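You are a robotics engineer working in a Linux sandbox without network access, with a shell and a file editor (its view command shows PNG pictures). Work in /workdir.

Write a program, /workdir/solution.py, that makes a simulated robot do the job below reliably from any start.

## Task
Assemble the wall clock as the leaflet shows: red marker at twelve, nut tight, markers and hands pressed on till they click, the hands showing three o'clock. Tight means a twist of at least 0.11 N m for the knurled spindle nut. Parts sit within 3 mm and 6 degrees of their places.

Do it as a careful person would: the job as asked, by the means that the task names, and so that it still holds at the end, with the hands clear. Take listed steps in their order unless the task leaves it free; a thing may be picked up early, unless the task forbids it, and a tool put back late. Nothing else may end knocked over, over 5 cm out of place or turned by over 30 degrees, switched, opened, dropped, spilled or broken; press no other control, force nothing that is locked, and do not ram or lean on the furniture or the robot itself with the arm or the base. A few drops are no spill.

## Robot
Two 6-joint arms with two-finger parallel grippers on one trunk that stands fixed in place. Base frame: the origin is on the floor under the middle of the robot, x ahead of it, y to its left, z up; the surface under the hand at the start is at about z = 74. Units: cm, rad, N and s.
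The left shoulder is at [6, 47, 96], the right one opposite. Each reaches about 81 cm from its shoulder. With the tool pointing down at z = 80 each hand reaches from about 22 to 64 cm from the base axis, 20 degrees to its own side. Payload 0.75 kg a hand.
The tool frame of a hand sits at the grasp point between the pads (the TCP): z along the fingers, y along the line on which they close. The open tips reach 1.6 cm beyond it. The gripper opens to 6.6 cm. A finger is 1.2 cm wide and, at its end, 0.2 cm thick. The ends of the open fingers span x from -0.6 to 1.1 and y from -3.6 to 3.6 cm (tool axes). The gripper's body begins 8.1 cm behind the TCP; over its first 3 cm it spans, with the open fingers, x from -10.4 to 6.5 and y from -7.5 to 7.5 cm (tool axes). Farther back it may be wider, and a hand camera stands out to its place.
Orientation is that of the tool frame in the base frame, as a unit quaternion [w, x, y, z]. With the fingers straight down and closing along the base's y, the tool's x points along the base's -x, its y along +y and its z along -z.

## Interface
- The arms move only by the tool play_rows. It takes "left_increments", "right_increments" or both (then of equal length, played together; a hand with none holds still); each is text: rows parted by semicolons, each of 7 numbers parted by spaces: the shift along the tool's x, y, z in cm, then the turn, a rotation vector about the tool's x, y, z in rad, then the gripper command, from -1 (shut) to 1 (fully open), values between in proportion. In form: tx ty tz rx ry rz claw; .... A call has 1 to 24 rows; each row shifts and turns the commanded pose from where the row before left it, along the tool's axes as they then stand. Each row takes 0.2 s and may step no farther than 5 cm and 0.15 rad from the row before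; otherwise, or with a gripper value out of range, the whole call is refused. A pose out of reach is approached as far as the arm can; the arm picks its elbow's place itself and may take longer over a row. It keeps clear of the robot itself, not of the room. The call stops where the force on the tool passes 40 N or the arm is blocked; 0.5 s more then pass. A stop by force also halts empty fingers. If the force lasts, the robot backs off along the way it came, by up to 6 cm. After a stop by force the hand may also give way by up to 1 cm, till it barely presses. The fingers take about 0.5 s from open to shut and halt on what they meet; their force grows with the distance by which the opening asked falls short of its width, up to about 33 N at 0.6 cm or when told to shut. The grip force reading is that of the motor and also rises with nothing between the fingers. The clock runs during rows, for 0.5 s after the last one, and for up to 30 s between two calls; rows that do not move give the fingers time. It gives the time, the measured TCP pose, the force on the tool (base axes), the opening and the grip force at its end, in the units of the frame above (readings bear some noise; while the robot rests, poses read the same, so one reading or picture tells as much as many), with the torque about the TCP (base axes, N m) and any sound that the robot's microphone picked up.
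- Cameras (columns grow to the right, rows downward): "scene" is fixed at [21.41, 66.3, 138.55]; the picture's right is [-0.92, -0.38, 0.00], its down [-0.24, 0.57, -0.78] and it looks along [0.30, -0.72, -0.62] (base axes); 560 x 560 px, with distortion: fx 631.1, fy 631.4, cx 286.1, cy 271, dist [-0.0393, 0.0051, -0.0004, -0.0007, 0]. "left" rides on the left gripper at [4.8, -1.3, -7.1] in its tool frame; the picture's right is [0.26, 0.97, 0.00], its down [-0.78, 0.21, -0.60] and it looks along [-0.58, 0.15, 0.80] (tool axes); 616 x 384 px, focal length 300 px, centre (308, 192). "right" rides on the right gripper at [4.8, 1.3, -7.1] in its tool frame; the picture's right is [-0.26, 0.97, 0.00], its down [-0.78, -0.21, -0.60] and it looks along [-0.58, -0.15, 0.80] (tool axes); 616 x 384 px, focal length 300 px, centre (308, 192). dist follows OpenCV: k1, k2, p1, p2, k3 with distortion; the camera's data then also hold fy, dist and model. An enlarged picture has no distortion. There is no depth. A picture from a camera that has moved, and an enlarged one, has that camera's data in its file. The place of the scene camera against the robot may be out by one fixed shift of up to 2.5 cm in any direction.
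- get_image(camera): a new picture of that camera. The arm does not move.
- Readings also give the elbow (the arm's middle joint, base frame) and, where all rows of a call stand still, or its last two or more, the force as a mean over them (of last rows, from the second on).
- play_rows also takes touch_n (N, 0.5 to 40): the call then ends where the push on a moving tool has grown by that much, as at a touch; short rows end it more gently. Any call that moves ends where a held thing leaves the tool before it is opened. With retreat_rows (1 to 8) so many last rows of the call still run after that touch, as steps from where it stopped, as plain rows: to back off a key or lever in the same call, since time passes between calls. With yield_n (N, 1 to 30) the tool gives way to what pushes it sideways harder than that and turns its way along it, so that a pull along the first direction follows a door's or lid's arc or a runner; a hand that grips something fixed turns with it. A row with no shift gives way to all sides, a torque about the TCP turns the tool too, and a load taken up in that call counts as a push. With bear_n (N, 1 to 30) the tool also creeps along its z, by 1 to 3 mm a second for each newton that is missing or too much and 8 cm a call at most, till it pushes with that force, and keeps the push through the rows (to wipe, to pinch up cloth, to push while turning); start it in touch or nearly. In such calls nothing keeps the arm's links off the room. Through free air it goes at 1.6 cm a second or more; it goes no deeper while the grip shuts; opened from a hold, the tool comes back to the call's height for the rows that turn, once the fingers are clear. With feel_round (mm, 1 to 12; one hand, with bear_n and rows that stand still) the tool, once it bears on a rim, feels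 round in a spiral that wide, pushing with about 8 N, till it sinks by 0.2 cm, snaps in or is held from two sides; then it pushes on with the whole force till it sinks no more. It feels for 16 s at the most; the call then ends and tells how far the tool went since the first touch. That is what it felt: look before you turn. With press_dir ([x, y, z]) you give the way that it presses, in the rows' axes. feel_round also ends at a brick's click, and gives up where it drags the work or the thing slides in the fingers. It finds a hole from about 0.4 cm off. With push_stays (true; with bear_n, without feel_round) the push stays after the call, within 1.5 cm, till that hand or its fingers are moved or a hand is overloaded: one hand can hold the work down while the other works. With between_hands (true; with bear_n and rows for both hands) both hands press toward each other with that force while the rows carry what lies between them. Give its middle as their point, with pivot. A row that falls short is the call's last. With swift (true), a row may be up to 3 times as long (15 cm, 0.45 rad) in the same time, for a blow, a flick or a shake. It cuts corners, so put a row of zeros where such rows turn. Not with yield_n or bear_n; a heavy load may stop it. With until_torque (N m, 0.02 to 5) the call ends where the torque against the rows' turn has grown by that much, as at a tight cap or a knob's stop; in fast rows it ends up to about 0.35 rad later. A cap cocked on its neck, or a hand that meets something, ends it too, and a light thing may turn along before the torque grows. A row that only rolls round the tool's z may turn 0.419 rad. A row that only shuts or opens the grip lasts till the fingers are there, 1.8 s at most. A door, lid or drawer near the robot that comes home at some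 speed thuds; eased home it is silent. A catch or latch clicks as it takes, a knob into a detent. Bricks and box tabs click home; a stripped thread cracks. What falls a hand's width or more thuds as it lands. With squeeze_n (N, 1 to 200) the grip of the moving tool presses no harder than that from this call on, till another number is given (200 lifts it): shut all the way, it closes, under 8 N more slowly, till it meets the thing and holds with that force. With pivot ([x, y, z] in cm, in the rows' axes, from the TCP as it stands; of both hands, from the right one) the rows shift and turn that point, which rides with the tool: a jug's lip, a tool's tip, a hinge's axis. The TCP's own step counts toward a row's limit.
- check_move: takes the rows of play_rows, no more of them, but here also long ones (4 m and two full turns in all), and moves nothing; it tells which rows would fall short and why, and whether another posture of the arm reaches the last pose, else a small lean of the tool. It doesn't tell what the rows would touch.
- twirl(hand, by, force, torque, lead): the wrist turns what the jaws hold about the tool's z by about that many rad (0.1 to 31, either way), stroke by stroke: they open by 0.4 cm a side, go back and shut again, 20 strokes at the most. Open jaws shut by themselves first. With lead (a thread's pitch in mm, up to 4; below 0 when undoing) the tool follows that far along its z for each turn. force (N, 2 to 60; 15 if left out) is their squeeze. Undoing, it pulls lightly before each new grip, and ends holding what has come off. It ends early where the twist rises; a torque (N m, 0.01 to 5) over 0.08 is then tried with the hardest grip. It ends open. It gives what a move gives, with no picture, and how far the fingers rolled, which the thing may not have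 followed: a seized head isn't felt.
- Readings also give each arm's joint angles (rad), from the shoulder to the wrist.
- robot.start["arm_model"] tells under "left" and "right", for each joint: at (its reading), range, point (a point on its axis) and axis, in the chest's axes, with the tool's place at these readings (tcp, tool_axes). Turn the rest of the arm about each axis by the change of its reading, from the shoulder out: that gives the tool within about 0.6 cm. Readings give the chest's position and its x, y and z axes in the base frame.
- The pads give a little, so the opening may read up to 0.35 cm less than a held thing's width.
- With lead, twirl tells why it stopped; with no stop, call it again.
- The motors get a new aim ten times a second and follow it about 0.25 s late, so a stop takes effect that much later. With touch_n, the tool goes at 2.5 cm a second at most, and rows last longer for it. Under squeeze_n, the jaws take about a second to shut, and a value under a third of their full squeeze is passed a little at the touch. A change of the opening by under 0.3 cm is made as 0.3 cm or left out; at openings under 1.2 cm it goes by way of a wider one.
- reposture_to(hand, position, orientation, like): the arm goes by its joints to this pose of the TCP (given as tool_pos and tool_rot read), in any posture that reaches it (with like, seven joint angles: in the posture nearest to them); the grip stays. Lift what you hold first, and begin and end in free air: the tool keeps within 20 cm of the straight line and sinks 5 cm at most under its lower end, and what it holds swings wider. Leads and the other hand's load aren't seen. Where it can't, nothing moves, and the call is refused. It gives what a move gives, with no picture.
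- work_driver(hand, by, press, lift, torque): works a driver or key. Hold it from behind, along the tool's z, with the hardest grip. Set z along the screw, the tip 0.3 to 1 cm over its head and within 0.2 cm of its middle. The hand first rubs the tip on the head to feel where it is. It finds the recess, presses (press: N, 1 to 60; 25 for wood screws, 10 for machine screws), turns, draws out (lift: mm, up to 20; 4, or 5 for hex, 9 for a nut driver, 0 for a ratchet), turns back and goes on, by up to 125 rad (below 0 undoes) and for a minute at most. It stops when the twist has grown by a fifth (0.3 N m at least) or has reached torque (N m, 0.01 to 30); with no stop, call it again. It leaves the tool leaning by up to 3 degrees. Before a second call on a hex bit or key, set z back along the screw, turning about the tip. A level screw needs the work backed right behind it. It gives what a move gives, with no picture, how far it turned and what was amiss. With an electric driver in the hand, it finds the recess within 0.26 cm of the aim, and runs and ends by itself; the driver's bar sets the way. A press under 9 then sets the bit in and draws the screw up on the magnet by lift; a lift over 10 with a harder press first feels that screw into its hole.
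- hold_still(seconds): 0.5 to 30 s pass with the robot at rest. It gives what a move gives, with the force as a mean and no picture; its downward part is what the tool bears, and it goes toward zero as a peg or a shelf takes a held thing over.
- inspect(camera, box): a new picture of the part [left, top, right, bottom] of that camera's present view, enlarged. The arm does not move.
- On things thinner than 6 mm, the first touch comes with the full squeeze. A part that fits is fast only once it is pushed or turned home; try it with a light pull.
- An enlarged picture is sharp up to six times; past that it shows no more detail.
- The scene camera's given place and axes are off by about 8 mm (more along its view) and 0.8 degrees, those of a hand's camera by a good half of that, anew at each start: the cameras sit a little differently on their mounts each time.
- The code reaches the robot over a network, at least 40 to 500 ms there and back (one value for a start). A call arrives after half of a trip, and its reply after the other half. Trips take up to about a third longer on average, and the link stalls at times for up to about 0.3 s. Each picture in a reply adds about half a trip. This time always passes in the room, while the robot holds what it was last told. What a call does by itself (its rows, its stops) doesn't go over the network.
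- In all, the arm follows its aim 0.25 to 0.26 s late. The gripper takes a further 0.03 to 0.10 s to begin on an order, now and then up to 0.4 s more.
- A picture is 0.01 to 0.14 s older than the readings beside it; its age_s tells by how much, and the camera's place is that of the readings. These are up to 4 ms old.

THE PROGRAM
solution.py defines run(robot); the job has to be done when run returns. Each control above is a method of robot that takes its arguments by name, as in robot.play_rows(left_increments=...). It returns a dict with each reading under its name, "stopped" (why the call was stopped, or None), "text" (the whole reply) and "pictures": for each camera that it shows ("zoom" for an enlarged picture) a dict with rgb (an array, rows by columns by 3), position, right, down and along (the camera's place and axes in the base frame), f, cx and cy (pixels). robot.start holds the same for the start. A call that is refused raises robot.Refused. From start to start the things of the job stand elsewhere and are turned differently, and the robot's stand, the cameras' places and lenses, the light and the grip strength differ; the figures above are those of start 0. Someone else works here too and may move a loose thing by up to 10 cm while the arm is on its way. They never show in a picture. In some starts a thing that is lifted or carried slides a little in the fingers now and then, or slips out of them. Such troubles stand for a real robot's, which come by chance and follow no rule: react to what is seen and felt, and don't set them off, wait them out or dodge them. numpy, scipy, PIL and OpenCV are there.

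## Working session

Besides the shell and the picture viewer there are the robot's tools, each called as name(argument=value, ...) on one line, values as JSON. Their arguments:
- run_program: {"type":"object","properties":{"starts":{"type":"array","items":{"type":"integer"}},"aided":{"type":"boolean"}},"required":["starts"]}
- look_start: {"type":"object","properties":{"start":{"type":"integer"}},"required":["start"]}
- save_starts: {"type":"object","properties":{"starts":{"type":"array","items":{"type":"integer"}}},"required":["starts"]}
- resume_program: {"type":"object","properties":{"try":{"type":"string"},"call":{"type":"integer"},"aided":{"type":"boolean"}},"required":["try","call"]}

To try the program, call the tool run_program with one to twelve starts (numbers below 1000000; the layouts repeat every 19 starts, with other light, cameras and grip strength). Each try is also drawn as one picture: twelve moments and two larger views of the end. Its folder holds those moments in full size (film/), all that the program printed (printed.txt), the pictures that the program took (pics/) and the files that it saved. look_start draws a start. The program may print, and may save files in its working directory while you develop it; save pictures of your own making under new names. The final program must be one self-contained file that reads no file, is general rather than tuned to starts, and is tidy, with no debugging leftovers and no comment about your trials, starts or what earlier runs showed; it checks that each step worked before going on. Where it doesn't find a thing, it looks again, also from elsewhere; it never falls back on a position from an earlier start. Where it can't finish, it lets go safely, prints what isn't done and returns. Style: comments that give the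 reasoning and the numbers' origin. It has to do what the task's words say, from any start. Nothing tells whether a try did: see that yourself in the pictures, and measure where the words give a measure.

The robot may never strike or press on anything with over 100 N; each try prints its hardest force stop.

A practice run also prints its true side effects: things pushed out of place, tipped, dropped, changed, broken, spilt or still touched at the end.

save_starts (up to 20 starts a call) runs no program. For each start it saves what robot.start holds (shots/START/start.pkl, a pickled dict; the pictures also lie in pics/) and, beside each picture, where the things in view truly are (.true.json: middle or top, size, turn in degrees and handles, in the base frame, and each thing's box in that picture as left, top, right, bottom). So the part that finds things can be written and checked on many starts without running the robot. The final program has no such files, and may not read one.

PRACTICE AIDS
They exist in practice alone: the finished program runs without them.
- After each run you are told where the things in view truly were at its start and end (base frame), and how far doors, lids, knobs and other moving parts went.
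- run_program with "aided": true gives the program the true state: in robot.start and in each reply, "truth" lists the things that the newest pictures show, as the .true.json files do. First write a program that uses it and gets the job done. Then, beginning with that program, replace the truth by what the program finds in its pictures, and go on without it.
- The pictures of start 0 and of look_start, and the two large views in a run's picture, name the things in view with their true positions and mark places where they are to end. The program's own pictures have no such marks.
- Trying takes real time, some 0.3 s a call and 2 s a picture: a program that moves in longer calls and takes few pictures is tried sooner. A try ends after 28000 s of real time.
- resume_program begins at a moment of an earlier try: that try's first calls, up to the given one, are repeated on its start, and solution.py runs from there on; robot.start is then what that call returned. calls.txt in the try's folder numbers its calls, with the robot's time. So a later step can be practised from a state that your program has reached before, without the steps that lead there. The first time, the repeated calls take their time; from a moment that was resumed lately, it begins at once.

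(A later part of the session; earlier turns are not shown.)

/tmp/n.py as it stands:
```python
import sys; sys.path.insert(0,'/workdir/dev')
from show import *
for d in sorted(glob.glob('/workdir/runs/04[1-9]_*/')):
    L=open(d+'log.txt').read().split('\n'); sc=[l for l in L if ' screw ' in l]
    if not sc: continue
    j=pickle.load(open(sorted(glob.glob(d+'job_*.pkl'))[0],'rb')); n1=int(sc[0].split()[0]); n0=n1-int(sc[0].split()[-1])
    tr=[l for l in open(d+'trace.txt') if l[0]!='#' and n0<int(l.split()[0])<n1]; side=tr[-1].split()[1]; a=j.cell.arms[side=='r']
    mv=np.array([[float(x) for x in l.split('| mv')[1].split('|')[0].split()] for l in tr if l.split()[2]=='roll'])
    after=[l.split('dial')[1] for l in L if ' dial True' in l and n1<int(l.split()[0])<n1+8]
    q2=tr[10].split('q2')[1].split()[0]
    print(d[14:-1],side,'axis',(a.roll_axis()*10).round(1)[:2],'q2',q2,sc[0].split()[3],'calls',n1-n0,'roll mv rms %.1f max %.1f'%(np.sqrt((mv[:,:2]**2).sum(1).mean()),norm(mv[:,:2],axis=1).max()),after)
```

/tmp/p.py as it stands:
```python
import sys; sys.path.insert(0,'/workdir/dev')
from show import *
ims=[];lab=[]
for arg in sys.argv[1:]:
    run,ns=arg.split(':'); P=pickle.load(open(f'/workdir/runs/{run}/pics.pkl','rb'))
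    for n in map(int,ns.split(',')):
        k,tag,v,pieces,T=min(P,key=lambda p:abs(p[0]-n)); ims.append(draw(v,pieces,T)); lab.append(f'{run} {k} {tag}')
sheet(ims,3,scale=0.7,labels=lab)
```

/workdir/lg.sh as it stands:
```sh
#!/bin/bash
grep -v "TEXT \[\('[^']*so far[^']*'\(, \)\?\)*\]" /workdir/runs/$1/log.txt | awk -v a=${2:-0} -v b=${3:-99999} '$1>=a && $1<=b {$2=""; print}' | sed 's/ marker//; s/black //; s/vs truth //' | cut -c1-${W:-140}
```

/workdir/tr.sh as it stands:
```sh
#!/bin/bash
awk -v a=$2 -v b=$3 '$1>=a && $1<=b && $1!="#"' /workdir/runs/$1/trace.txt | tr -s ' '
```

```bash
cd /workdir; sed -i "s#'/workdir/runs/04\[1-9\]_\*/'#'/workdir/runs/'+(sys.argv[1:]+['04[3-9]'])[0]+'_*/'#" /tmp/n.py; python3 /tmp/n.py; ./tr.sh 041_start2 0 2000 | grep -m1 -n " roll " ; grep -n "screw" runs/041_start2/log.txt
```

```text
043_start12 r axis [-3.9 -0.2] q2 0.91 True calls 106 roll mv rms 2.1 max 8.1 []
043_start16 r axis [-3.5 -0. ] q2 0.89 True calls 115 roll mv rms 1.6 max 4.1 []
043_start17 r axis [-3.4 -0.2] q2 1.66 True calls 91 roll mv rms 1.5 max 7.0 []
043_start18 r axis [-3.2  0.2] q2 0.92 True calls 89 roll mv rms 1.7 max 4.2 []
043_start4 l axis [-3.7  0.8] q2 0.91 True calls 94 roll mv rms 1.1 max 2.2 []
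043_start6 l axis [-3.9 -1. ] q2 0.89 False calls 143 roll mv rms 2.0 max 5.0 []
044_start1 r axis [-3.6 -0.2] q2 1.38 True calls 86 roll mv rms 1.2 max 4.1 []
044_start14 r axis [-3.6  0. ] q2 1.25 True calls 74 roll mv rms 0.8 max 1.4 []
044_start15 r axis [-3.3 -0.1] q2 0.92 False calls 137 roll mv rms 2.2 max 9.9 []
044_start3 r axis [-3. -0.] q2 0.98 True calls 84 roll mv rms 1.9 max 7.6 []
044_start7 r axis [-3.3 -0.3] q2 0.99 True calls 86 roll mv rms 1.2 max 3.2 []
044_start9 r axis [-3.8 -0.1] q2 1.08 False calls 159 roll mv rms 1.5 max 6.4 []
045_start19 r axis [-3.5 -0.1] q2 0.89 False calls 173 roll mv rms 3.7 max 14.9 [' True 5 8 1 [ 0.1 -0.   0.4]']
045_start21 r axis [-3.8 -0.3] q2 0.90 True calls 122 roll mv rms 3.3 max 13.5 []
045_start24 r axis [-3.   0.1] q2 0.91 True calls 87 roll mv rms 1.5 max 3.6 []
045_start26 r axis [-3.6  0.1] q2 1.01 True calls 99 roll mv rms 1.2 max 2.2 []
045_start28 r axis [-3.1 -0.1] q2 1.11 True calls 111 roll mv rms 1.4 max 3.6 []
045_start32 r axis [-3.4 -0.2] q2 0.88 True calls 101 roll mv rms 1.7 max 6.4 []
045_start35 r axis [-3.7  0.1] q2 0.94 True calls 99 roll mv rms 1.2 max 4.5 []
603: 868 r roll cmd 0 0 0 | mv -1 1 -4 | dqc 0 0 0 0 0 | lag 1 -25 20 -1 -10 9 | F 1 1 2 q2 0.92 z 78.46 w 2.34 tq 0.06 
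169:1014 1362.0    screw True calls 100
```

```bash
cd /workdir; cat > /tmp/n2.py <<'E'
import sys,re
for run in sys.argv[1:]:
    d='/workdir/runs/'+run+'/'
    L=open(d+'log.txt').read().split('\n'); sc=[l for l in L if ' screw ' in l]; n1=int(sc[0].split()[0]); n0=n1-int(sc[0].split()[-1])
    tr=[l for l in open(d+'trace.txt') if l[0]!='#' and n0<int(l.split()[0])<n1]
    print(run); out=[]
    for l in tr:
        w=l.split()
        if w[2]=='roll':
            mv=l.split('| mv')[1].split('|')[0].split(); lag=l.split('| lag')[1].split('|')[0].split(); wd=float(w[w.index('w')+1])
            out.append(('%s S(%s) w%.2f z%s tq%s'%(w[0],','.join(mv[:2]),wd,w[w.index('z')+1][1:],w[w.index('tq')+1]) if wd<2.8 else 'O(%s) lag0 %s;'%(','.join(mv[:2]),lag[0])))
    print(' '.join(out[:44]))
E
python3 /tmp/n2.py 045_start19 045_start21 041_start11 044_start15 044_start9 043_start6 044_start14
```

```text
045_start19
838 S(0,1) w2.30 z8.31 tq0.07 O(-6,9) lag0 -17; 849 S(0,0) w2.30 z8.35 tq0.07 O(-5,6) lag0 -11; 855 S(-3,4) w2.30 z8.34 tq0.07 O(-4,3) lag0 1; 867 S(2,0) w2.30 z8.35 tq0.07 O(-1,2) lag0 -4; 871 S(-2,0) w2.30 z8.30 tq0.11 O(-1,1) lag0 -9; 885 S(1,-1) w2.30 z8.31 tq0.07 O(-2,1) lag0 -8; 890 S(-2,1) w2.34 z8.30 tq0.03 O(4,-2) lag0 -7; 898 S(1,0) w2.38 z8.37 tq0.10 O(-9,9) lag0 -15; 900 S(11,-10) w2.38 z8.32 tq0.08 O(-9,6) lag0 -8; 911 S(0,-1) w2.30 z8.50 tq0.02 O(1,0) lag0 -1; 914 S(1,-1) w2.34 z8.52 tq0.06 O(-1,0) lag0 -1; 916 S(0,1) w2.34 z8.39 tq0.06 O(-2,1) lag0 -4; 919 S(1,0) w2.34 z8.37 tq0.03 O(0,0) lag0 -3; 927 S(1,-1) w2.30 z8.38 tq0.06 O(-3,4) lag0 -6; 936 S(-1,0) w2.34 z8.39 tq-0.00 O(0,0) lag0 -5; 946 S(1,0) w2.30 z8.36 tq0.04 O(-1,1) lag0 -2; 950 S(0,0) w2.38 z8.40 tq0.06 O(0,0) lag0 -4; 957 S(1,-1) w2.30 z8.51 tq0.04 O(-3,1) lag0 -5; 962 S(4,-2) w2.34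 z8.50 tq0.11 O(0,0) lag0 -3; 966 S(-1,1) w2.34 z8.30 tq-0.11 O(-4,5) lag0 -9; 970 S(0,-1) w2.11 z8.36 tq0.14 971 S(0,0) w2.11 z8.35 tq0.18 972 S(0,0) w2.11 z8.32 tq0.21 973 S(0,-3) w1.76 z8.30 tq-0.06
045_start21
785 S(-1,2) w2.30 z8.32 tq0.03 O(-5,4) lag0 -7; 793 S(0,1) w2.32 z8.46 tq0.04 O(1,0) lag0 -1; 795 S(-1,0) w2.32 z8.33 tq0.01 O(-2,2) lag0 -6; 803 S(-1,1) w2.32 z8.29 tq0.02 O(3,-2) lag0 -1; 807 S(-2,2) w2.34 z8.26 tq-0.01 O(1,-1) lag0 -2; 811 S(-1,1) w2.32 z8.24 tq0.13 O(0,0) lag0 -4; 821 S(3,-1) w2.34 z8.25 tq0.04 O(-9,10) lag0 -11; 828 S(0,0) w2.33 z8.44 tq0.01 O(-3,0) lag0 0; 835 S(0,1) w2.33 z8.24 tq0.04 O(0,0) lag0 0; 839 S(1,0) w2.38 z8.39 tq0.03 O(-3,2) lag0 -1; 842 S(0,0) w2.32 z8.25 tq-0.00 O(-3,3) lag0 -7; 847 S(2,0) w2.35 z8.78 tq0.00 O(-1,2) lag0 3; 850 S(0,-1) w2.32 z8.59 tq-0.03 O(0,2) lag0 3; 853 S(-2,1) w2.32 z8.27 tq0.08 O(0,0) lag0 -1; 862 S(-2,1) w2.32 z8.29 tq0.05 O(0,-1) lag0 -2; 868 S(-2,1) w2.32 z8.28 tq0.01 O(-1,0) lag0 -3; 873 S(1,-1) w2.33 z8.37 tq0.06 O(0,0) lag0 1; 879 S(1,-1) w2.38 z8.29 tq0.06 O(-5,4) lag0 -5; 885 S(1,-1) w2.39 z8.48 tq0.03 O(-6,7) lag0 -4; 891 S(0,1) w2.38 z8.28 tq-0.06 O(0,0) lag0 0; 894 S(0,0) w2.26 z8.31 tq0.23 895 S(0,0) w2.26 z8.32 tq0.23 896 S(0,0) w2.26 z8.31 tq0.32 897 S(0,0) w2.26 z8.30 tq0.38
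041_start11
920 S(0,0) w2.35 z8.67 tq0.04 O(-1,0) lag0 -1; 924 S(1,0) w2.30 z8.66 tq0.06 O(0,0) lag0 1; 926 S(-1,1) w2.35 z8.40 tq0.04 O(0,-1) lag0 0; 928 S(0,1) w2.30 z8.40 tq0.03 O(0,-1) lag0 0; 930 S(0,1) w2.35 z8.37 tq0.07 O(-1,0) lag0 -1; 933 S(1,0) w2.30 z8.39 tq-0.02 O(1,0) lag0 -2; 937 S(-3,2) w2.28 z8.45 tq0.06 O(2,-3) lag0 0; 941 S(1,1) w2.30 z8.38 tq0.04 O(0,1) lag0 -1; 954 S(2,-1) w2.37 z8.41 tq0.03 O(-1,3) lag0 0; 958 S(-2,2) w2.30 z8.41 tq0.09 O(0,0) lag0 -4; 964 S(1,0) w2.32 z8.38 tq0.04 O(-4,6) lag0 -7; 969 S(-7,3) w1.98 z8.33 tq0.12 O(10,-7) lag0 -8; 977 S(2,-1) w2.32 z8.38 tq-0.01 O(-8,9) lag0 0; 989 S(0,0) w2.30 z8.35 tq0.06 O(-4,3) lag0 -4; 995 S(3,-1) w2.32 z8.49 tq0.04 O(-1,4) lag0 2; 1001 S(-1,0) w2.32 z8.62 tq-0.01 O(0,0) lag0 1; 1007 S(1,0) w2.37 z8.42 tq0.00 O(-1,2) lag0 0; 1015 S(-4,-1) w2.32 z8.32 tq-0.01 O(2,1) lag0 1; 1022 S(0,0) w2.23 z8.68 tq0.11 1023 S(0,-1) w2.23 z8.68 tq0.19 1024 S(0,0) w2.23 z8.67 tq0.32 1025 S(0,-1) w2.25 z8.64 tq0.31
044_start15
786 S(0,1) w2.32 z8.39 tq0.07 O(-5,6) lag0 -9; 792 S(0,0) w2.32 z8.69 tq0.03 O(-2,1) lag0 2; 796 S(-1,1) w2.36 z8.59 tq0.02 O(-3,1) lag0 -6; 801 S(0,1) w2.32 z8.62 tq0.04 O(-1,-1) lag0 3; 810 S(-1,1) w2.32 z8.56 tq0.05 O(0,1) lag0 -1; 813 S(-1,1) w2.32 z8.58 tq0.04 O(0,-1) lag0 -1; 815 S(0,1) w2.32 z8.48 tq0.02 O(-2,0) lag0 -4; 818 S(0,0) w2.32 z8.41 tq0.06 O(2,-1) lag0 -1; 827 S(2,-1) w2.36 z8.63 tq0.01 O(-1,2) lag0 2; 830 S(-1,0) w2.39 z8.60 tq-0.01 O(0,0) lag0 1; 832 S(0,0) w2.32 z8.53 tq0.01 O(-2,0) lag0 1; 837 S(0,0) w2.36 z8.55 tq0.08 O(-2,2) lag0 -3; 848 S(0,0) w2.36 z8.56 tq-0.03 O(-2,3) lag0 3; 852 S(-2,0) w2.32 z8.42 tq0.06 O(-1,1) lag0 -3; 859 S(-2,1) w2.32 z8.40 tq0.07 O(-4,1) lag0 4; 867 S(-1,0) w2.32 z8.41 tq0.01 O(-7,7) lag0 -12; 872 S(2,-6) w2.01 z8.35 tq-0.01 O(1,2) lag0 0; 883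 S(0,0) w2.28 z8.63 tq0.01 884 S(0,0) w2.28 z8.62 tq0.06 885 S(0,0) w2.28 z8.61 tq0.00 886 S(0,0) w2.28 z8.61 tq-0.05 887 S(0,0) w2.28 z8.60 tq0.05 888 S(0,0) w2.28 z8.61 tq0.04 889 S(0,0) w2.28 z8.60 tq0.08 890 S(0,0) w2.24 z8.62 tq0.05 891 S(0,0) w2.24 z8.61 tq0.05 892 S(0,0) w2.24 z8.60 tq0.08
044_start9
822 S(-3,1) w2.33 z8.03 tq0.05 O(1,-2) lag0 2; 826 S(-1,0) w2.29 z7.84 tq0.10 O(4,-1) lag0 4; 832 S(-2,2) w2.33 z8.02 tq0.01 O(1,-2) lag0 3; 844 S(2,0) w2.31 z7.84 tq0.04 O(-4,5) lag0 -3; 849 S(-2,1) w2.35 z8.13 tq0.04 O(2,-1) lag0 4; 856 S(-1,1) w2.29 z8.03 tq0.05 O(0,-2) lag0 3; 871 S(0,2) w2.33 z7.84 tq0.05 O(1,1) lag0 1; 877 S(-1,1) w2.27 z8.04 tq0.03 O(0,-2) lag0 3; 892 S(-2,0) w2.34 z7.94 tq0.03 O(1,0) lag0 4; 897 S(0,1) w2.30 z8.10 tq0.03 O(-1,-1) lag0 3; 902 S(-1,1) w2.34 z7.93 tq0.02 O(1,0) lag0 2; 907 S(-1,1) w2.29 z8.07 tq-0.00 O(1,0) lag0 4; 909 S(-2,0) w2.34 z7.91 tq0.02 O(0,1) lag0 2; 920 S(-1,0) w2.29 z7.84 tq0.04 O(1,0) lag0 3; 932 S(-1,0) w2.34 z7.83 tq-0.00 O(0,0) lag0 0; 940 S(0,0) w2.25 z8.23 tq0.05 941 S(0,0) w2.25 z8.23 tq0.09 942 S(0,0) w2.25 z8.23 tq0.09 943 S(0,0) w2.25 z8.21 tq0.05 944 S(0,0) w2.25 z8.21 tq0.07 945 S(0,0) w2.25 z8.21 tq0.06 946 S(0,0) w2.25 z8.20 tq0.04 947 S(0,0) w2.25 z8.20 tq0.05 948 S(0,0) w2.25 z8.20 tq0.06 949 S(0,0) w2.25 z8.20 tq0.09 950 S(0,0) w2.25 z8.20 tq0.05 951 S(0,0) w2.25 z8.20 tq0.05 952 S(0,0) w2.25 z8.20 tq0.05 953 S(0,0) w2.25 z8.18 tq0.04
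043_start6
734 S(1,1) w2.31 z8.48 tq0.06 O(1,2) lag0 -4; 743 S(2,-1) w2.31 z8.41 tq0.07 O(0,0) lag0 1; 749 S(4,3) w2.27 z8.40 tq0.06 O(-2,-1) lag0 -2; 754 S(1,-1) w2.31 z8.39 tq0.04 O(0,1) lag0 0; 768 S(-1,-3) w2.31 z8.40 tq0.07 O(2,2) lag0 -4; 775 S(1,-1) w2.33 z8.41 tq0.06 O(4,3) lag0 -2; 779 S(2,1) w2.31 z8.38 tq0.14 O(-4,-3) lag0 -3; 784 S(4,3) w2.31 z8.36 tq0.08 O(-1,2) lag0 1; 793 S(-1,-1) w2.33 z8.75 tq0.04 O(0,1) lag0 4; 795 S(1,0) w2.35 z8.61 tq0.01 O(0,0) lag0 2; 801 S(1,1) w2.31 z8.54 tq0.03 O(0,0) lag0 0; 807 S(0,-1) w2.33 z8.40 tq0.04 O(0,2) lag0 1; 810 S(1,0) w2.38 z8.41 tq-0.01 O(2,2) lag0 -4; 815 S(4,3) w2.31 z8.37 tq0.01 O(2,4) lag0 1; O(3,0) lag0 0; O(0,2) lag0 -2; 839 S(0,0) w2.24 z8.89 tq0.01 840 S(0,0) w2.24 z8.89 tq0.05 841 S(0,0) w2.24 z8.90 tq0.05 842 S(0,0) w2.24 z8.90 tq0.02 843 S(0,0) w2.22 z8.91 tq-0.00 844 S(0,0) w2.22 z8.91 tq0.05 845 S(0,0) w2.24 z8.91 tq0.03 846 S(0,0) w2.24 z8.90 tq0.06 847 S(0,0) w2.24 z8.91 tq0.05 848 S(0,0) w2.22 z8.91 tq0.05 849 S(0,0) w2.22 z8.94 tq0.02 850 S(0,0) w2.22 z8.93 tq0.06 851 S(0,0) w2.22 z8.95 tq0.02 852 S(0,0) w2.22 z8.95 tq0.07
044_start14
891 S(0,-1) w2.32 z8.57 tq0.06 O(-1,-1) lag0 4; 894 S(0,0) w2.30 z8.46 tq0.03 O(0,0) lag0 3; 896 S(0,0) w2.32 z8.36 tq-0.05 O(-1,0) lag0 2; 901 S(-1,0) w2.31 z8.43 tq0.04 O(0,0) lag0 3; 903 S(-1,0) w2.31 z8.28 tq0.04 O(0,0) lag0 2; 908 S(0,0) w2.34 z8.66 tq0.03 O(0,0) lag0 2; 910 S(0,0) w2.30 z8.57 tq0.07 O(0,0) lag0 2; 912 S(-1,0) w2.34 z8.52 tq0.02 O(1,0) lag0 3; 914 S(-1,0) w2.30 z8.48 tq0.05 O(0,0) lag0 3; 916 S(0,0) w2.34 z8.43 tq0.01 O(1,1) lag0 2; 919 S(-1,0) w2.30 z8.38 tq0.03 O(0,-1) lag0 2; 922 S(-1,0) w2.34 z8.24 tq0.05 O(1,-1) lag0 3; 930 S(-1,1) w2.32 z8.46 tq0.09 O(0,-1) lag0 3; 933 S(0,0) w2.32 z8.41 tq0.01 O(0,1) lag0 3; 936 S(-1,1) w2.32 z8.35 tq-0.03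 O(0,0) lag0 0; 941 S(0,-1) w2.38 z8.40 tq0.15 O(0,0) lag0 4; 947 S(1,0) w2.34 z8.44 tq-0.05 O(0,0) lag0 0; 953 S(0,0) w2.23 z8.36 tq0.28 954 S(0,0) w2.23 z8.37 tq0.28
```

```bash
cd /workdir; for r in 044_start15 044_start9 043_start6; do ./lg.sh $r | awk '/FIT brass nut/{f=1} /FIT hour/{f=0} f' | grep -E "gauge|screw|!!"; done; ./tr.sh 044_start15 913 975 | awk '{print $1,$3,"mv",$10,$11,$12,"lag5",$27,"F",$30,$31,$32,"z",$36,"w",$38,"tq",$40}' | grep -v follow; python3 /tmp/p.py 045_start19:1049,1078,812 044_start15:945,970 045_start26:760
```

```text
777  gauge [ 0.79 -0.16] [-1 -6 -8] tilt 0/0
914  screw False calls 137
919  gauge [0.19 1.06] [-1 -6 -1] tilt 0/0
943  screw True calls 24
948  gauge [ 0.21 -1.12] [-2 -6 -1] tilt 0/0
952  gauge [ 0.17 -1.41] [-2 -6 -1] tilt 0/0
970  screw True calls 18
975  gauge [0.11 1.7 ] [-2 -6 -1] tilt 0/0
812  gauge [ 0.77 -1.02] [-3 0 -12] tilt 1/2
971  screw False calls 159
976  gauge [ 0.12 -0.64] [-4 0 -3] tilt 1/2
993  screw True calls 17
998  gauge [ 0.09 -0.46] [-3 0 -3] tilt 1/2
727  gauge [0.77 0.93] [-6 -1 -8] tilt 0/0
870  screw False calls 143
875  gauge [0.11 4.33] [-6 0 -2] tilt 0/0
892  !! Trying again (nut): it slipped out of the fingers
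898  gauge [0.04 0.83] [-6 0 -2] tilt 0/0
926  screw True calls 28
931  gauge [ 0.09 -1.16] [-6 1 -1] tilt 0/0
913 open_to mv 0 1 1 lag5 19 F -7 -7 0 z 78.66 w 3.23 tq 0.04
914 lift mv 2 3 41 lag5 19 F 1 0 -4 z 82.71 w 3.23 tq 0.02
915 open_to mv 1 0 5 lag5 19 F 10 11 -1 z 83.17 w 6.61 tq -0.04
920 open_to mv 0 0 -1 lag5 -3 F 2 4 1 z 84.78 w 3.19 tq 0.01
931 roll mv -5 2 -2 lag5 2 F -5 -4 2 z 78.48 w 2.20 tq 0.01
932 roll mv -1 3 0 lag5 -11 F -2 3 4 z 78.43 w 3.19 tq -0.07
934 roll mv 8 -8 0 lag5 0 F 2 0 2 z 78.38 w 2.32 tq -0.14
935 roll mv 0 2 1 lag5 6 F 7 8 4 z 78.44 w 3.19 tq -0.02
938 open_to mv 0 0 0 lag5 14 F -4 -5 0 z 78.49 w 2.24 tq 0.01
939 roll mv 0 0 0 lag5 32 F -4 -4 0 z 78.49 w 2.24 tq 0.22
940 roll mv 0 0 0 lag5 35 F -4 -3 1 z 78.49 w 2.24 tq 0.29
941 roll mv 0 0 0 lag5 41 F -3 -3 1 z 78.50 w 2.24 tq 0.30
942 open_to mv 0 0 0 lag5 13 F -6 -8 -1 z 78.53 w 3.23 tq 0.01
943 lift mv 1 2 42 lag5 12 F 0 0 -4 z 82.71 w 3.23 tq 0.03
944 open_to mv 0 1 6 lag5 11 F -2 -1 -4 z 83.26 w 6.61 tq 0.03
949 open_to mv 0 1 0 lag5 0 F -2 -1 0 z 84.71 w 6.61 tq -0.01
953 open_to mv 0 0 0 lag5 0 F -7 -4 0 z 85.04 w 3.19 tq -0.00
959 roll mv 0 -1 -1 lag5 0 F 1 2 1 z 78.56 w 2.36 tq 0.02
960 roll mv -3 2 -1 lag5 4 F -5 -5 -1 z 78.46 w 3.27 tq -0.00
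964 open_to mv 0 0 0 lag5 17 F -6 -7 1 z 78.67 w 2.28 tq -0.03
965 roll mv 0 0 0 lag5 29 F -2 -3 2 z 78.68 w 2.28 tq 0.15
966 roll mv 0 0 0 lag5 23 F -1 -1 2 z 78.68 w 2.24 tq 0.11
967 roll mv 0 0 0 lag5 39 F -4 -5 3 z 78.67 w 2.24 tq 0.31
968 roll mv 0 0 0 lag5 45 F -1 -3 5 z 78.67 w 2.24 tq 0.36
969 open_to mv 0 0 0 lag5 21 F -6 -7 0 z 78.68 w 3.23 tq 0.01
970 lift mv 1 1 41 lag5 12 F 1 0 -4 z 82.77 w 3.23 tq -0.02
971 open_to mv 0 1 3 lag5 17 F 0 0 -4 z 83.12 w 6.61 tq 0.01
```

View /workdir/pics/m.png

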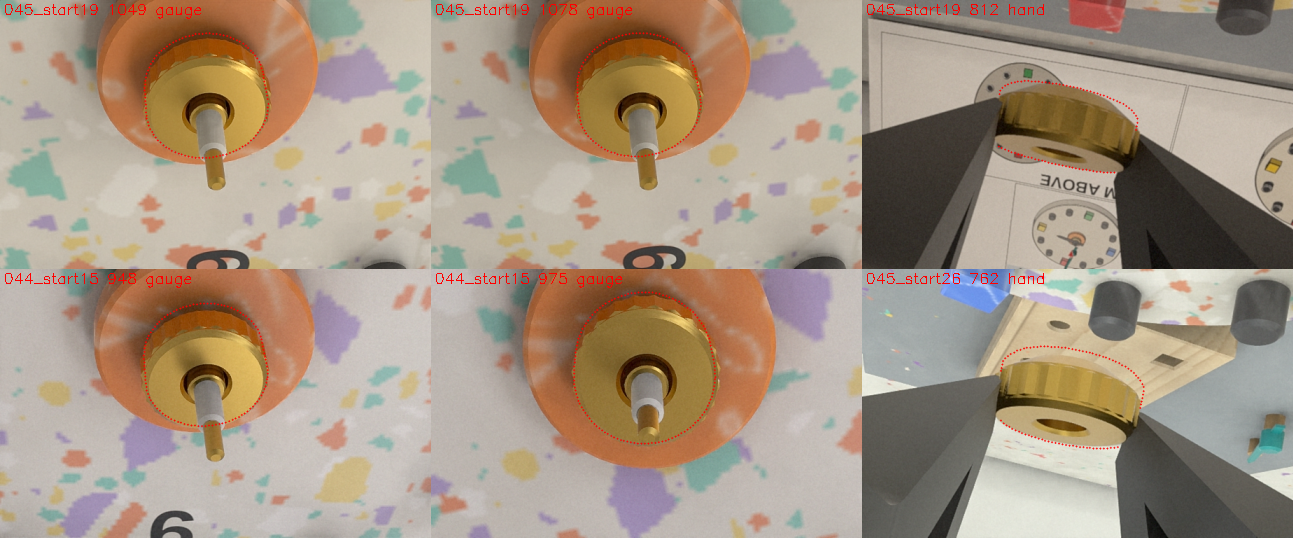

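```bash
cd /workdir; ls; ls dev dev/src; wc -l dev/src/*.py; cat dev/build.sh; cat dev/wrapper.py
```

```text
dev
lg.sh
mont.py
pics
runs
shots
solution.py
start0
tr.sh
dev:
__pycache__
base.py
build.sh
cal1.pkl
cal1.py
cal2.py
cal3.py
clock.py
cm.py
ed.py
fingerfit.py
kin.py
probe.py
probe_old.py
show.py
src
src_ctx5
src_ctx6
src_ctx7
src_ctx8
stiff.py
t1.py
tips.py
tips2.pkl
wrapper.py

dev/src:
10_geometry.py
20_shapes.py
30_view.py
40_arm.py
45_room.py
50_dial.py
55_parts.py
60_cell.py
65_survey.py
70_plan.py
80_carry.py
85_job.py
   104 dev/src/10_geometry.py
    80 dev/src/20_shapes.py
   195 dev/src/30_view.py
   325 dev/src/40_arm.py
    42 dev/src/45_room.py
   145 dev/src/50_dial.py
   140 dev/src/55_parts.py
   223 dev/src/60_cell.py
   125 dev/src/65_survey.py
   133 dev/src/70_plan.py
   256 dev/src/80_carry.py
   279 dev/src/85_job.py
  2047 total
#!/bin/bash
cd /workdir/dev; python3 - <<'P'
import glob
open('clock.py','w').write('\n\n\n'.join(open(f).read().strip('\n') for f in sorted(glob.glob('src/*.py')))+'\n')
P
python3 -m py_compile clock.py
import sys; sys.path.insert(0,'/workdir/dev')
import probe
def run(robot): probe.job(robot)
```

```bash
cd /workdir/dev/src; cat 10_geometry.py 20_shapes.py 30_view.py
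```

```text
"""Assemble the wall clock as its leaflet shows.

The arms' readings are off by degrees, and the parts fit within millimetres.
So the program first calibrates both arms against the dial, and then finds the
parts by fitting their outlines to the hand cameras' pictures. Each part is
seen again before it is taken, measured in the fingers, steered into its place
and checked: by its click, by the twist it takes, or in a picture. After a
mishap the part is set down or searched for, and the step is tried again.
"""

import re
from collections import Counter
from contextlib import suppress
from itertools import islice

import cv2
import numpy as np
from scipy.optimize import least_squares
from scipy.spatial.transform import Rotation

UP = np.array([0.0, 0.0, 1.0])
rad, deg, norm = np.radians, np.degrees, np.linalg.norm


class Trouble(Exception):
    """A step did not work; the caller looks again and has another go."""


# --------------------------------------------------------------------------
# Poses: 4 x 4 matrices, in cm
# --------------------------------------------------------------------------

def pose(p=(0, 0, 0), R=None):
    T = np.eye(4)
    T[:3, 3] = p
    if R is not None:
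        T[:3, :3] = R
    return T


def turn(axis, angle):
    """A turn by `angle` degrees about axis 0, 1 or 2."""
    c, s = np.cos(rad(angle)), np.sin(rad(angle))
    i, j = (axis + 1) % 3, (axis + 2) % 3
    T = np.eye(4)
    T[i, i], T[i, j], T[j, i], T[j, j] = c, -s, s, c
    return T


def twist(x):
    """The pose with shift x[:3] and rotation vector x[3:]."""
    return pose(x[:3], Rotation.from_rotvec(x[3:]).as_matrix())


def untwist(T):
    return np.r_[T[:3, 3], Rotation.from_matrix(T[:3, :3]).as_rotvec()]


def inv(T):
    return pose(-T[:3, :3].T @ T[:3, 3], T[:3, :3].T)


def apply(T, points):
    return np.asarray(points, float) @ T[:3, :3].T + T[:3, 3]


def shifted(T, by):
    return pose(by) @ T


def raised(T, by):
    return shifted(T, UP * by)


def heading(v):
    return deg(np.arctan2(v[1], v[0]))


def wrap(angle, period=360):
    return (angle + period / 2) % period - period / 2


def angle_between(a, b):
    return deg(np.arccos(np.clip(a @ b / norm(a) / norm(b), -1, 1)))


def pointing(yaw, tilt=0.0, lean=0.0):
    """Fingers down, the camera on the side away from heading `yaw`.

    With tilt > 0 the fingers point ahead along that heading, which brings the
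    camera low; with tilt < 0 the block opposite the camera comes low. `lean`
    tips the closing line out of the level.
    """
    return turn(2, yaw) @ turn(0, lean) @ turn(1, 180 - tilt)


def box(x, y, z):
    return np.array([[a, b, c] for a in x for b in y for c in z], float)


def drum(*rings):
    """Points of a convex turned piece, from (radius, z) rings."""
    a = np.linspace(0, 2 * np.pi, 40, endpoint=False)
    return np.vstack([np.c_[r * np.cos(a), r * np.sin(a), z + 0 * a] for r, z in rings])
# --------------------------------------------------------------------------
# Shapes, as convex pieces; all measured in enlarged pictures
# --------------------------------------------------------------------------

DIAL_RADIUS, DIAL_HEIGHT, SOCKET_RING = 11.0, 2.6, 9.0
PEG = 1.0                     # the length of a marker's peg
PROUD = 0.3                   # markers and hands rest this high over their seats till they are pressed

# Hue (degrees from red) and saturation of the parts under white light.
HUES = {"red": (0, 0.75), "orange": (22, 0.68), "brass": (41, 0.53), "yellow": (49, 0.65),
        "green": (128, 0.43), "teal": (178, 0.5), "blue": (-135, 0.62), "wood": (34, 0.18)}
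EDGE = 0.15                   # a clear edge: this fall in likeness within two pixels
# Outline scores from which a shape counts as seen: anywhere, and where it is expected.
SURE, LIKELY = 0.68, 0.52


def block(*rings):
    """Points of a convex square piece, from (half width, z) rings."""
    return np.vstack([box([-half, half], [-half, half], [z]) for half, z in rings])


def blade(*stations):
    """Points of a clock hand's blade, from (x, half width) stations."""
    return np.vstack([box([x], [-half, half], [0.1, 0.25]) for x, half in stations])


# A marker's origin is under its head, that of the others under the middle of
# the hole; z is up when fitted, and the hands point along x.
SHAPES = {
    "round": [drum((0.75, 0), (0.8, 0.05), (0.8, 1.25), (0.65, 1.4)),
              drum((0.3, -1.0), (0.39, -0.9), (0.39, 0))],
    "square": [block((0.8, 0), (0.9, 0.1), (0.9, 1.33), (0.83, 1.4)),
               block((0.4, -1.0), (0.49, -0.9), (0.49, 0))],
    "rosette": [drum((2.2, 0), (2.2, 0.7), (2.1, 0.8))],
    "nut": [drum((1.1, 0), (1.18, 0.08), (1.18, 0.83), (1.06, 0.95))],
    "hour hand": [drum((0.7, 0), (0.7, 0.9)), blade((0, 0.46), (4.2, 0.3), (5.0, 0.01)),
                  blade((-1.9, 0.35), (0, 0.35))],
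    "minute hand": [drum((0.7, 0), (0.7, 1.1), (0.6, 1.2)), blade((0, 0.36), (6.8, 0.24), (7.6, 0.01)),
                    blade((-2.0, 0.27), (0, 0.27))],
}


def fingers(width, length=3.0):
    """The fingers' last cm in the grip frame (origin between the very tips)."""
    bulge = 0.19 if length <= 3 else 0.34
    return [np.vstack([box([-0.5, 0.5], side * (width / 2 + np.array([-0.01, 0.16])), [0]),
                       box([-0.5 - 0.353 * length, 0.5 + bulge * length],
                           side * (width / 2 + np.array([0.097 * length, 0.16 + 0.452 * length])),
                           [-length])]) for side in (-1, 1)]


def skin(corners_a, corners_b, step):
    """Points `step` apart over the faces of a piece that tapers from one outline to another."""
    def ring(corners):
        return np.vstack([np.linspace(a, b, int(norm(b - a) / step) + 1, endpoint=False)
                          for a, b in zip(corners, np.roll(corners, -1, 0))])
    rings = int(norm(corners_b - corners_a, axis=1).max() / step) + 2
    return np.vstack([ring(corners) for corners in np.linspace(corners_a, corners_b, rings)])


def bar(outline, half, step=1.2):
    """The skin of a bar along y, from its outline in x and z."""
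    return skin(*(np.array([[x, y, z] for x, z in outline]) for y in (-half, half)), step)


# The gripper's bulk, measured in the scene camera's pictures: the camera, the
# fingers' rail, the block that stands out opposite the camera, and the wrist.
BODY = np.vstack([bar([(3.4, -8.0), (5.2, -8.6), (6.2, -9.8), (4.6, -11)], 3.5),
                  bar([(2.7, -9), (-2.2, -9), (-2.2, -12), (2.7, -12)], 7.5, 2),
                  bar([(-2.2, -9.6), (-10.7, -11.1), (-12.3, -13.7), (-8, -15.8)], 2.3),
                  bar([(4, -17), (-4, -17), (-4, -26), (4, -26)], 4, 4)])
FINGER = np.vstack([skin(*fingers(0)[1].reshape(2, 4, 3)[:, [0, 1, 3, 2]], 0.3),
                    skin(*np.array([[[x, y, z] for x, y in ((x0, y0), (x0, y1), (x1, y1), (x1, y0))]
                                    for x0, x1, y0, y1, z in ((-1.6, 1.1, 0.3, 1.5, -3),
                                                              (-3.1, 2.7, 0.6, 2.9, -6.7))]), 0.7)])


def finger_skin(width):
    one = FINGER + [0, width / 2, 0]
    return np.vstack([one, one * [1, -1, 1]])
# --------------------------------------------------------------------------
# Pictures, and fitting the outline of a known shape to them
# --------------------------------------------------------------------------

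class View:
    """A picture, the pose of its camera, and the pixels that the hand hides."""

    def __init__(self, picture, camera, white=1.0):
        self.rgb, self.white = picture["rgb"], white
        self.f = picture["f"]
        # The given centre counts from the picture's edge, arrays from the
        # middle of the first pixel.
        self.centre = np.array([picture["cx"], picture["cy"]]) - 0.5
        self.camera = camera
        self.hidden = np.zeros(self.rgb.shape[:2], np.uint8)
        self.screens = []         # slabs behind which an outline can't be seen
        self.maps = {}

    def project(self, points):
        c = (np.asarray(points) - self.camera[:3, 3]) @ self.camera[:3, :3]
        return c[..., :2] / np.maximum(c[..., 2:], 0.3) * self.f + self.centre

    def on_plane(self, uv, plane):
        """Where pixels' rays meet z = 0 of the frame `plane`, in that frame."""
        T = inv(plane) @ self.camera
        uv = (np.atleast_2d(uv) - self.centre) / self.f
        rays = np.c_[uv, np.ones(len(uv))] @ T[:3, :3].T
        return T[:3, 3] - rays * T[2, 3] / np.minimum(rays[:, 2:], -1e-3)

    def cover(self, pieces, T, margin):
        """The mask of convex pieces at pose T, grown by `margin` pixels."""
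        mask = np.zeros_like(self.hidden)
        for piece in pieces:
            hull = cv2.convexHull(np.round(self.project(apply(T, piece))).astype(np.int32))
            cv2.fillConvexPoly(mask, hull, 1)
            if margin >= 1:
                cv2.polylines(mask, [hull], True, 1, int(2 * margin))
        return mask

    def shows(self, uv):
        u, v = np.round(np.atleast_2d(uv)).astype(int).T
        h, w = self.hidden.shape
        inside = (u > 1) & (v > 1) & (u < w - 2) & (v < h - 2)
        return inside & (self.hidden[v.clip(0, h - 1), u.clip(0, w - 1)] == 0)

    def flat(self, plane, half, scale, image=None):
        """The picture laid onto a square of `plane`, and where that is valid.

        Columns follow the plane's x and rows its -y, `scale` pixels to the cm.
        """
        n = int(2 * half * scale)
        x, y = np.meshgrid(np.arange(n) / scale - half, half - np.arange(n) / scale)
        uv = self.project(apply(plane, np.dstack([x, y, 0 * x]))).astype(np.float32)
        image = self.rgb if image is None else image
        return (cv2.remap(image, uv, None, cv2.INTER_LINEAR),
                cv2.remap(1 - self.hidden, uv, None, cv2.INTER_NEAREST))

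    def smooth(self):
        """The picture with the light's tint and the worst of the grain taken out."""
        if "smooth" not in self.maps:
            self.maps["smooth"] = cv2.GaussianBlur(np.float32(self.rgb / self.white), (0, 0), 0.8)
        return self.maps["smooth"]

    def likeness(self, colour):
        """Per pixel, about 1 on a thing of this colour and 0 on the board."""
        if colour not in self.maps:
            rgb = self.smooth()
            grey = rgb.mean(2)
            if colour == "black":
                # By ratio, so that an edge counts the same in shadow.
                like = -np.log((grey + 8) / np.median(grey[self.hidden == 0] + 8))
            else:
                hue, saturation = HUES[colour]
                tint = rgb @ (np.array([2, -1, -1]) / 6 ** 0.5 + 1j * np.array([0, 1, -1]) / 2 ** 0.5)
                tint *= np.exp(-1j * rad(hue)) / (grey + 20) / saturation
                like = np.maximum(tint.real - 1.5 * np.abs(tint.imag), 0)
            self.maps[colour] = like.astype(np.float32)
        return self.maps[colour]


def outline(view, pieces, T, step=3.0):
    """Visible points of a shape's outline (its own frame), pixels and normals."""
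    hulls = []
    for piece in pieces:
        uv = view.project(apply(T, piece))
        ring = cv2.convexHull(uv.astype(np.float32), returnPoints=False)[:, 0]
        side = np.roll(uv[ring], -1, 0) - uv[ring]
        length = norm(side, axis=1) + 1e-9
        hulls.append((piece[ring], uv[ring], length, side[:, ::-1] * [1, -1] / length[:, None]))
    found = []
    for k, (corners, _, length, normals) in enumerate(hulls):
        ends = np.cumsum(length)
        at = np.arange(step / 2, min(ends[-1], 4000), step)
        i = np.searchsorted(ends, at)
        share = 1 - (ends[i] - at) / length[i]
        points = corners[i] + share[:, None] * (np.roll(corners, -1, 0)[i] - corners[i])
        uv, n = view.project(apply(T, points)), normals[i]
        keep = view.shows(uv)
        if view.screens:
            sight = np.linspace(apply(T, points), view.camera[:3, 3], 60)[1:5].reshape(-1, 3)
            keep &= signed_distance(*gaps(sight, view.screens)).min(0).reshape(4, -1).min(0) > 0
        for j, (_, other, _, out) in enumerate(hulls):
            if j != k:
                keep &= ((uv + 2 * n) @ out.T - (other * out).sum(1)).max(1) > 0
        found.append(np.c_[points, uv, n][keep])
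    found = np.vstack(found)
    return found[:, :3], found[:, 3:5], found[:, 5:]


def falls(image, uv, normals, reach):
    """How far the image falls within two pixels, at each pixel within `reach` along the normals."""
    steps = np.arange(-reach - 1, reach + 2)
    at = (uv[:, None] + steps[:, None] * normals[:, None]).astype(np.float32)
    values = cv2.remap(image, at, None, cv2.INTER_LINEAR, borderMode=cv2.BORDER_REPLICATE)
    return values[:, :-2] - values[:, 2:]


def find_edges(view, colour, uv, normals, reach):
    """How far along the normals the colour ends, and how clearly (0 to 1)."""
    profile = falls(view.likeness(colour), uv, normals, reach)
    k = (profile * (1 - 0.5 * (np.arange(-reach, reach + 1) / reach) ** 2)).argmax(1)
    each = np.arange(len(k))
    # Likeness is not linear in the light, which shifts its edges by a pixel;
    # the steepest change in the picture itself is the true place.
    steep = norm(falls(view.smooth(), uv + (k - reach)[:, None] * normals, normals, 3), axis=2)
    j = steep[:, 1:-1].argmax(1) + 1
    a, b, c = (steep[each, j + d] for d in (-1, 0, 1))
    between = np.clip((a - c) / np.minimum(2 * (a - 2 * b + c), -1e-6), -1, 1)
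    return k - reach + j - 3 + between, np.clip(profile[each, k] / EDGE, 0, 1)


def outline_score(sights, colour, T):
    """The share of the outline (0 to 1) that lies on an edge of that colour."""
    hits = []
    for view, pieces in sights:
        _, uv, normals = outline(view, pieces, T)
        if len(uv):
            hits += list(np.clip(falls(view.likeness(colour), uv, normals, 2).max(1) / EDGE, 0, 1))
    # A short stretch of outline fits many things.
    return np.sum(hits) / max(len(hits), 60)


def align(view, pieces, colour, T):
    """Slide a shape, level and by up to 1 cm, to where its outline best parts the colour from its ground.

    Gives that contrast and pose; good to a millimetre, so a start for fit_outline().
    """
    _, uv, normals = outline(view, pieces, T, 10)
    if not len(uv):
        return 0, T
    moves = box(*[np.linspace(-1, 1, 21)] * 2, [0])
    at = uv + (view.project(T[:3, 3] + moves) - view.project(T[:3, 3]))[:, None]
    band = 0.12 * view.f / norm((T - view.camera)[:3, 3]) * normals
    like = np.where(view.hidden, np.nan, view.likeness(colour))
    inner, outer = (cv2.remap(like, np.float32(at + side * band), None, cv2.INTER_NEAREST, borderValue=np.nan)
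                    for side in (-1, 1))
    contrast = np.nansum(np.clip((inner - outer) / (2 * EDGE), -1, 1), axis=1) / max(len(uv), 20)
    return contrast.max(), shifted(T, moves[contrast.argmax()])


def fit_outline(sights, colour, T, slack, reaches=(10, 7, 4, 3, 2), prior=None):
    """Move a shape from pose T till its outline lies on the pictures' edges.

    `sights` are pairs of a view and the convex pieces that it shows. `slack`
    tells how far it is expected to be from `prior` (T if not given): three
    shifts in cm and three turns in degrees, about the axes of the frame that
    T is given in. Gauss-Newton, with wrong edges weighted down.
    """
    slack = np.r_[slack[:3], rad(slack[3:])] + 1e-5
    prior = T if prior is None else prior
    for reach in reaches:
        off = np.r_[T[:3, 3] - prior[:3, 3], untwist(T @ inv(prior))[3:]]
        rows, wanted, weights = [], [], []
        for view, pieces in sights:
            points, uv, normals = outline(view, pieces, T)
            if not len(uv):
                continue
            offsets, clear = find_edges(view, colour, uv, normals, reach)
            wanted.append(offsets)
            # Neighbouring points share their errors: 40 count as independent.
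            weights.append(clear ** 2 * min(1, 40 / len(uv)))
            arms = points @ T[:3, :3].T
            moves = [e + 0 * arms for e in np.eye(3)] + [np.cross(e, arms) for e in np.eye(3)]
            rows.append(np.stack([((view.project(arms + T[:3, 3] + 1e-3 * m) - uv) * normals).sum(1)
                                  for m in moves], 1) * 1e3)
        if not rows:
            break
        J, e, w = np.vstack(rows), np.concatenate(wanted), np.concatenate(weights)
        x = np.zeros(6)
        for spread in (reach, reach / 2, reach / 4, reach / 4):
            trust = w / (1 + ((e - J @ x) / spread) ** 2) ** 2
            x = np.linalg.solve((J.T * trust) @ J + np.diag(slack ** -2),
                                (J.T * trust) @ e - off / slack ** 2)
        T = pose(T[:3, 3] + x[:3], twist(x)[:3, :3] @ T[:3, :3])
    return T
```

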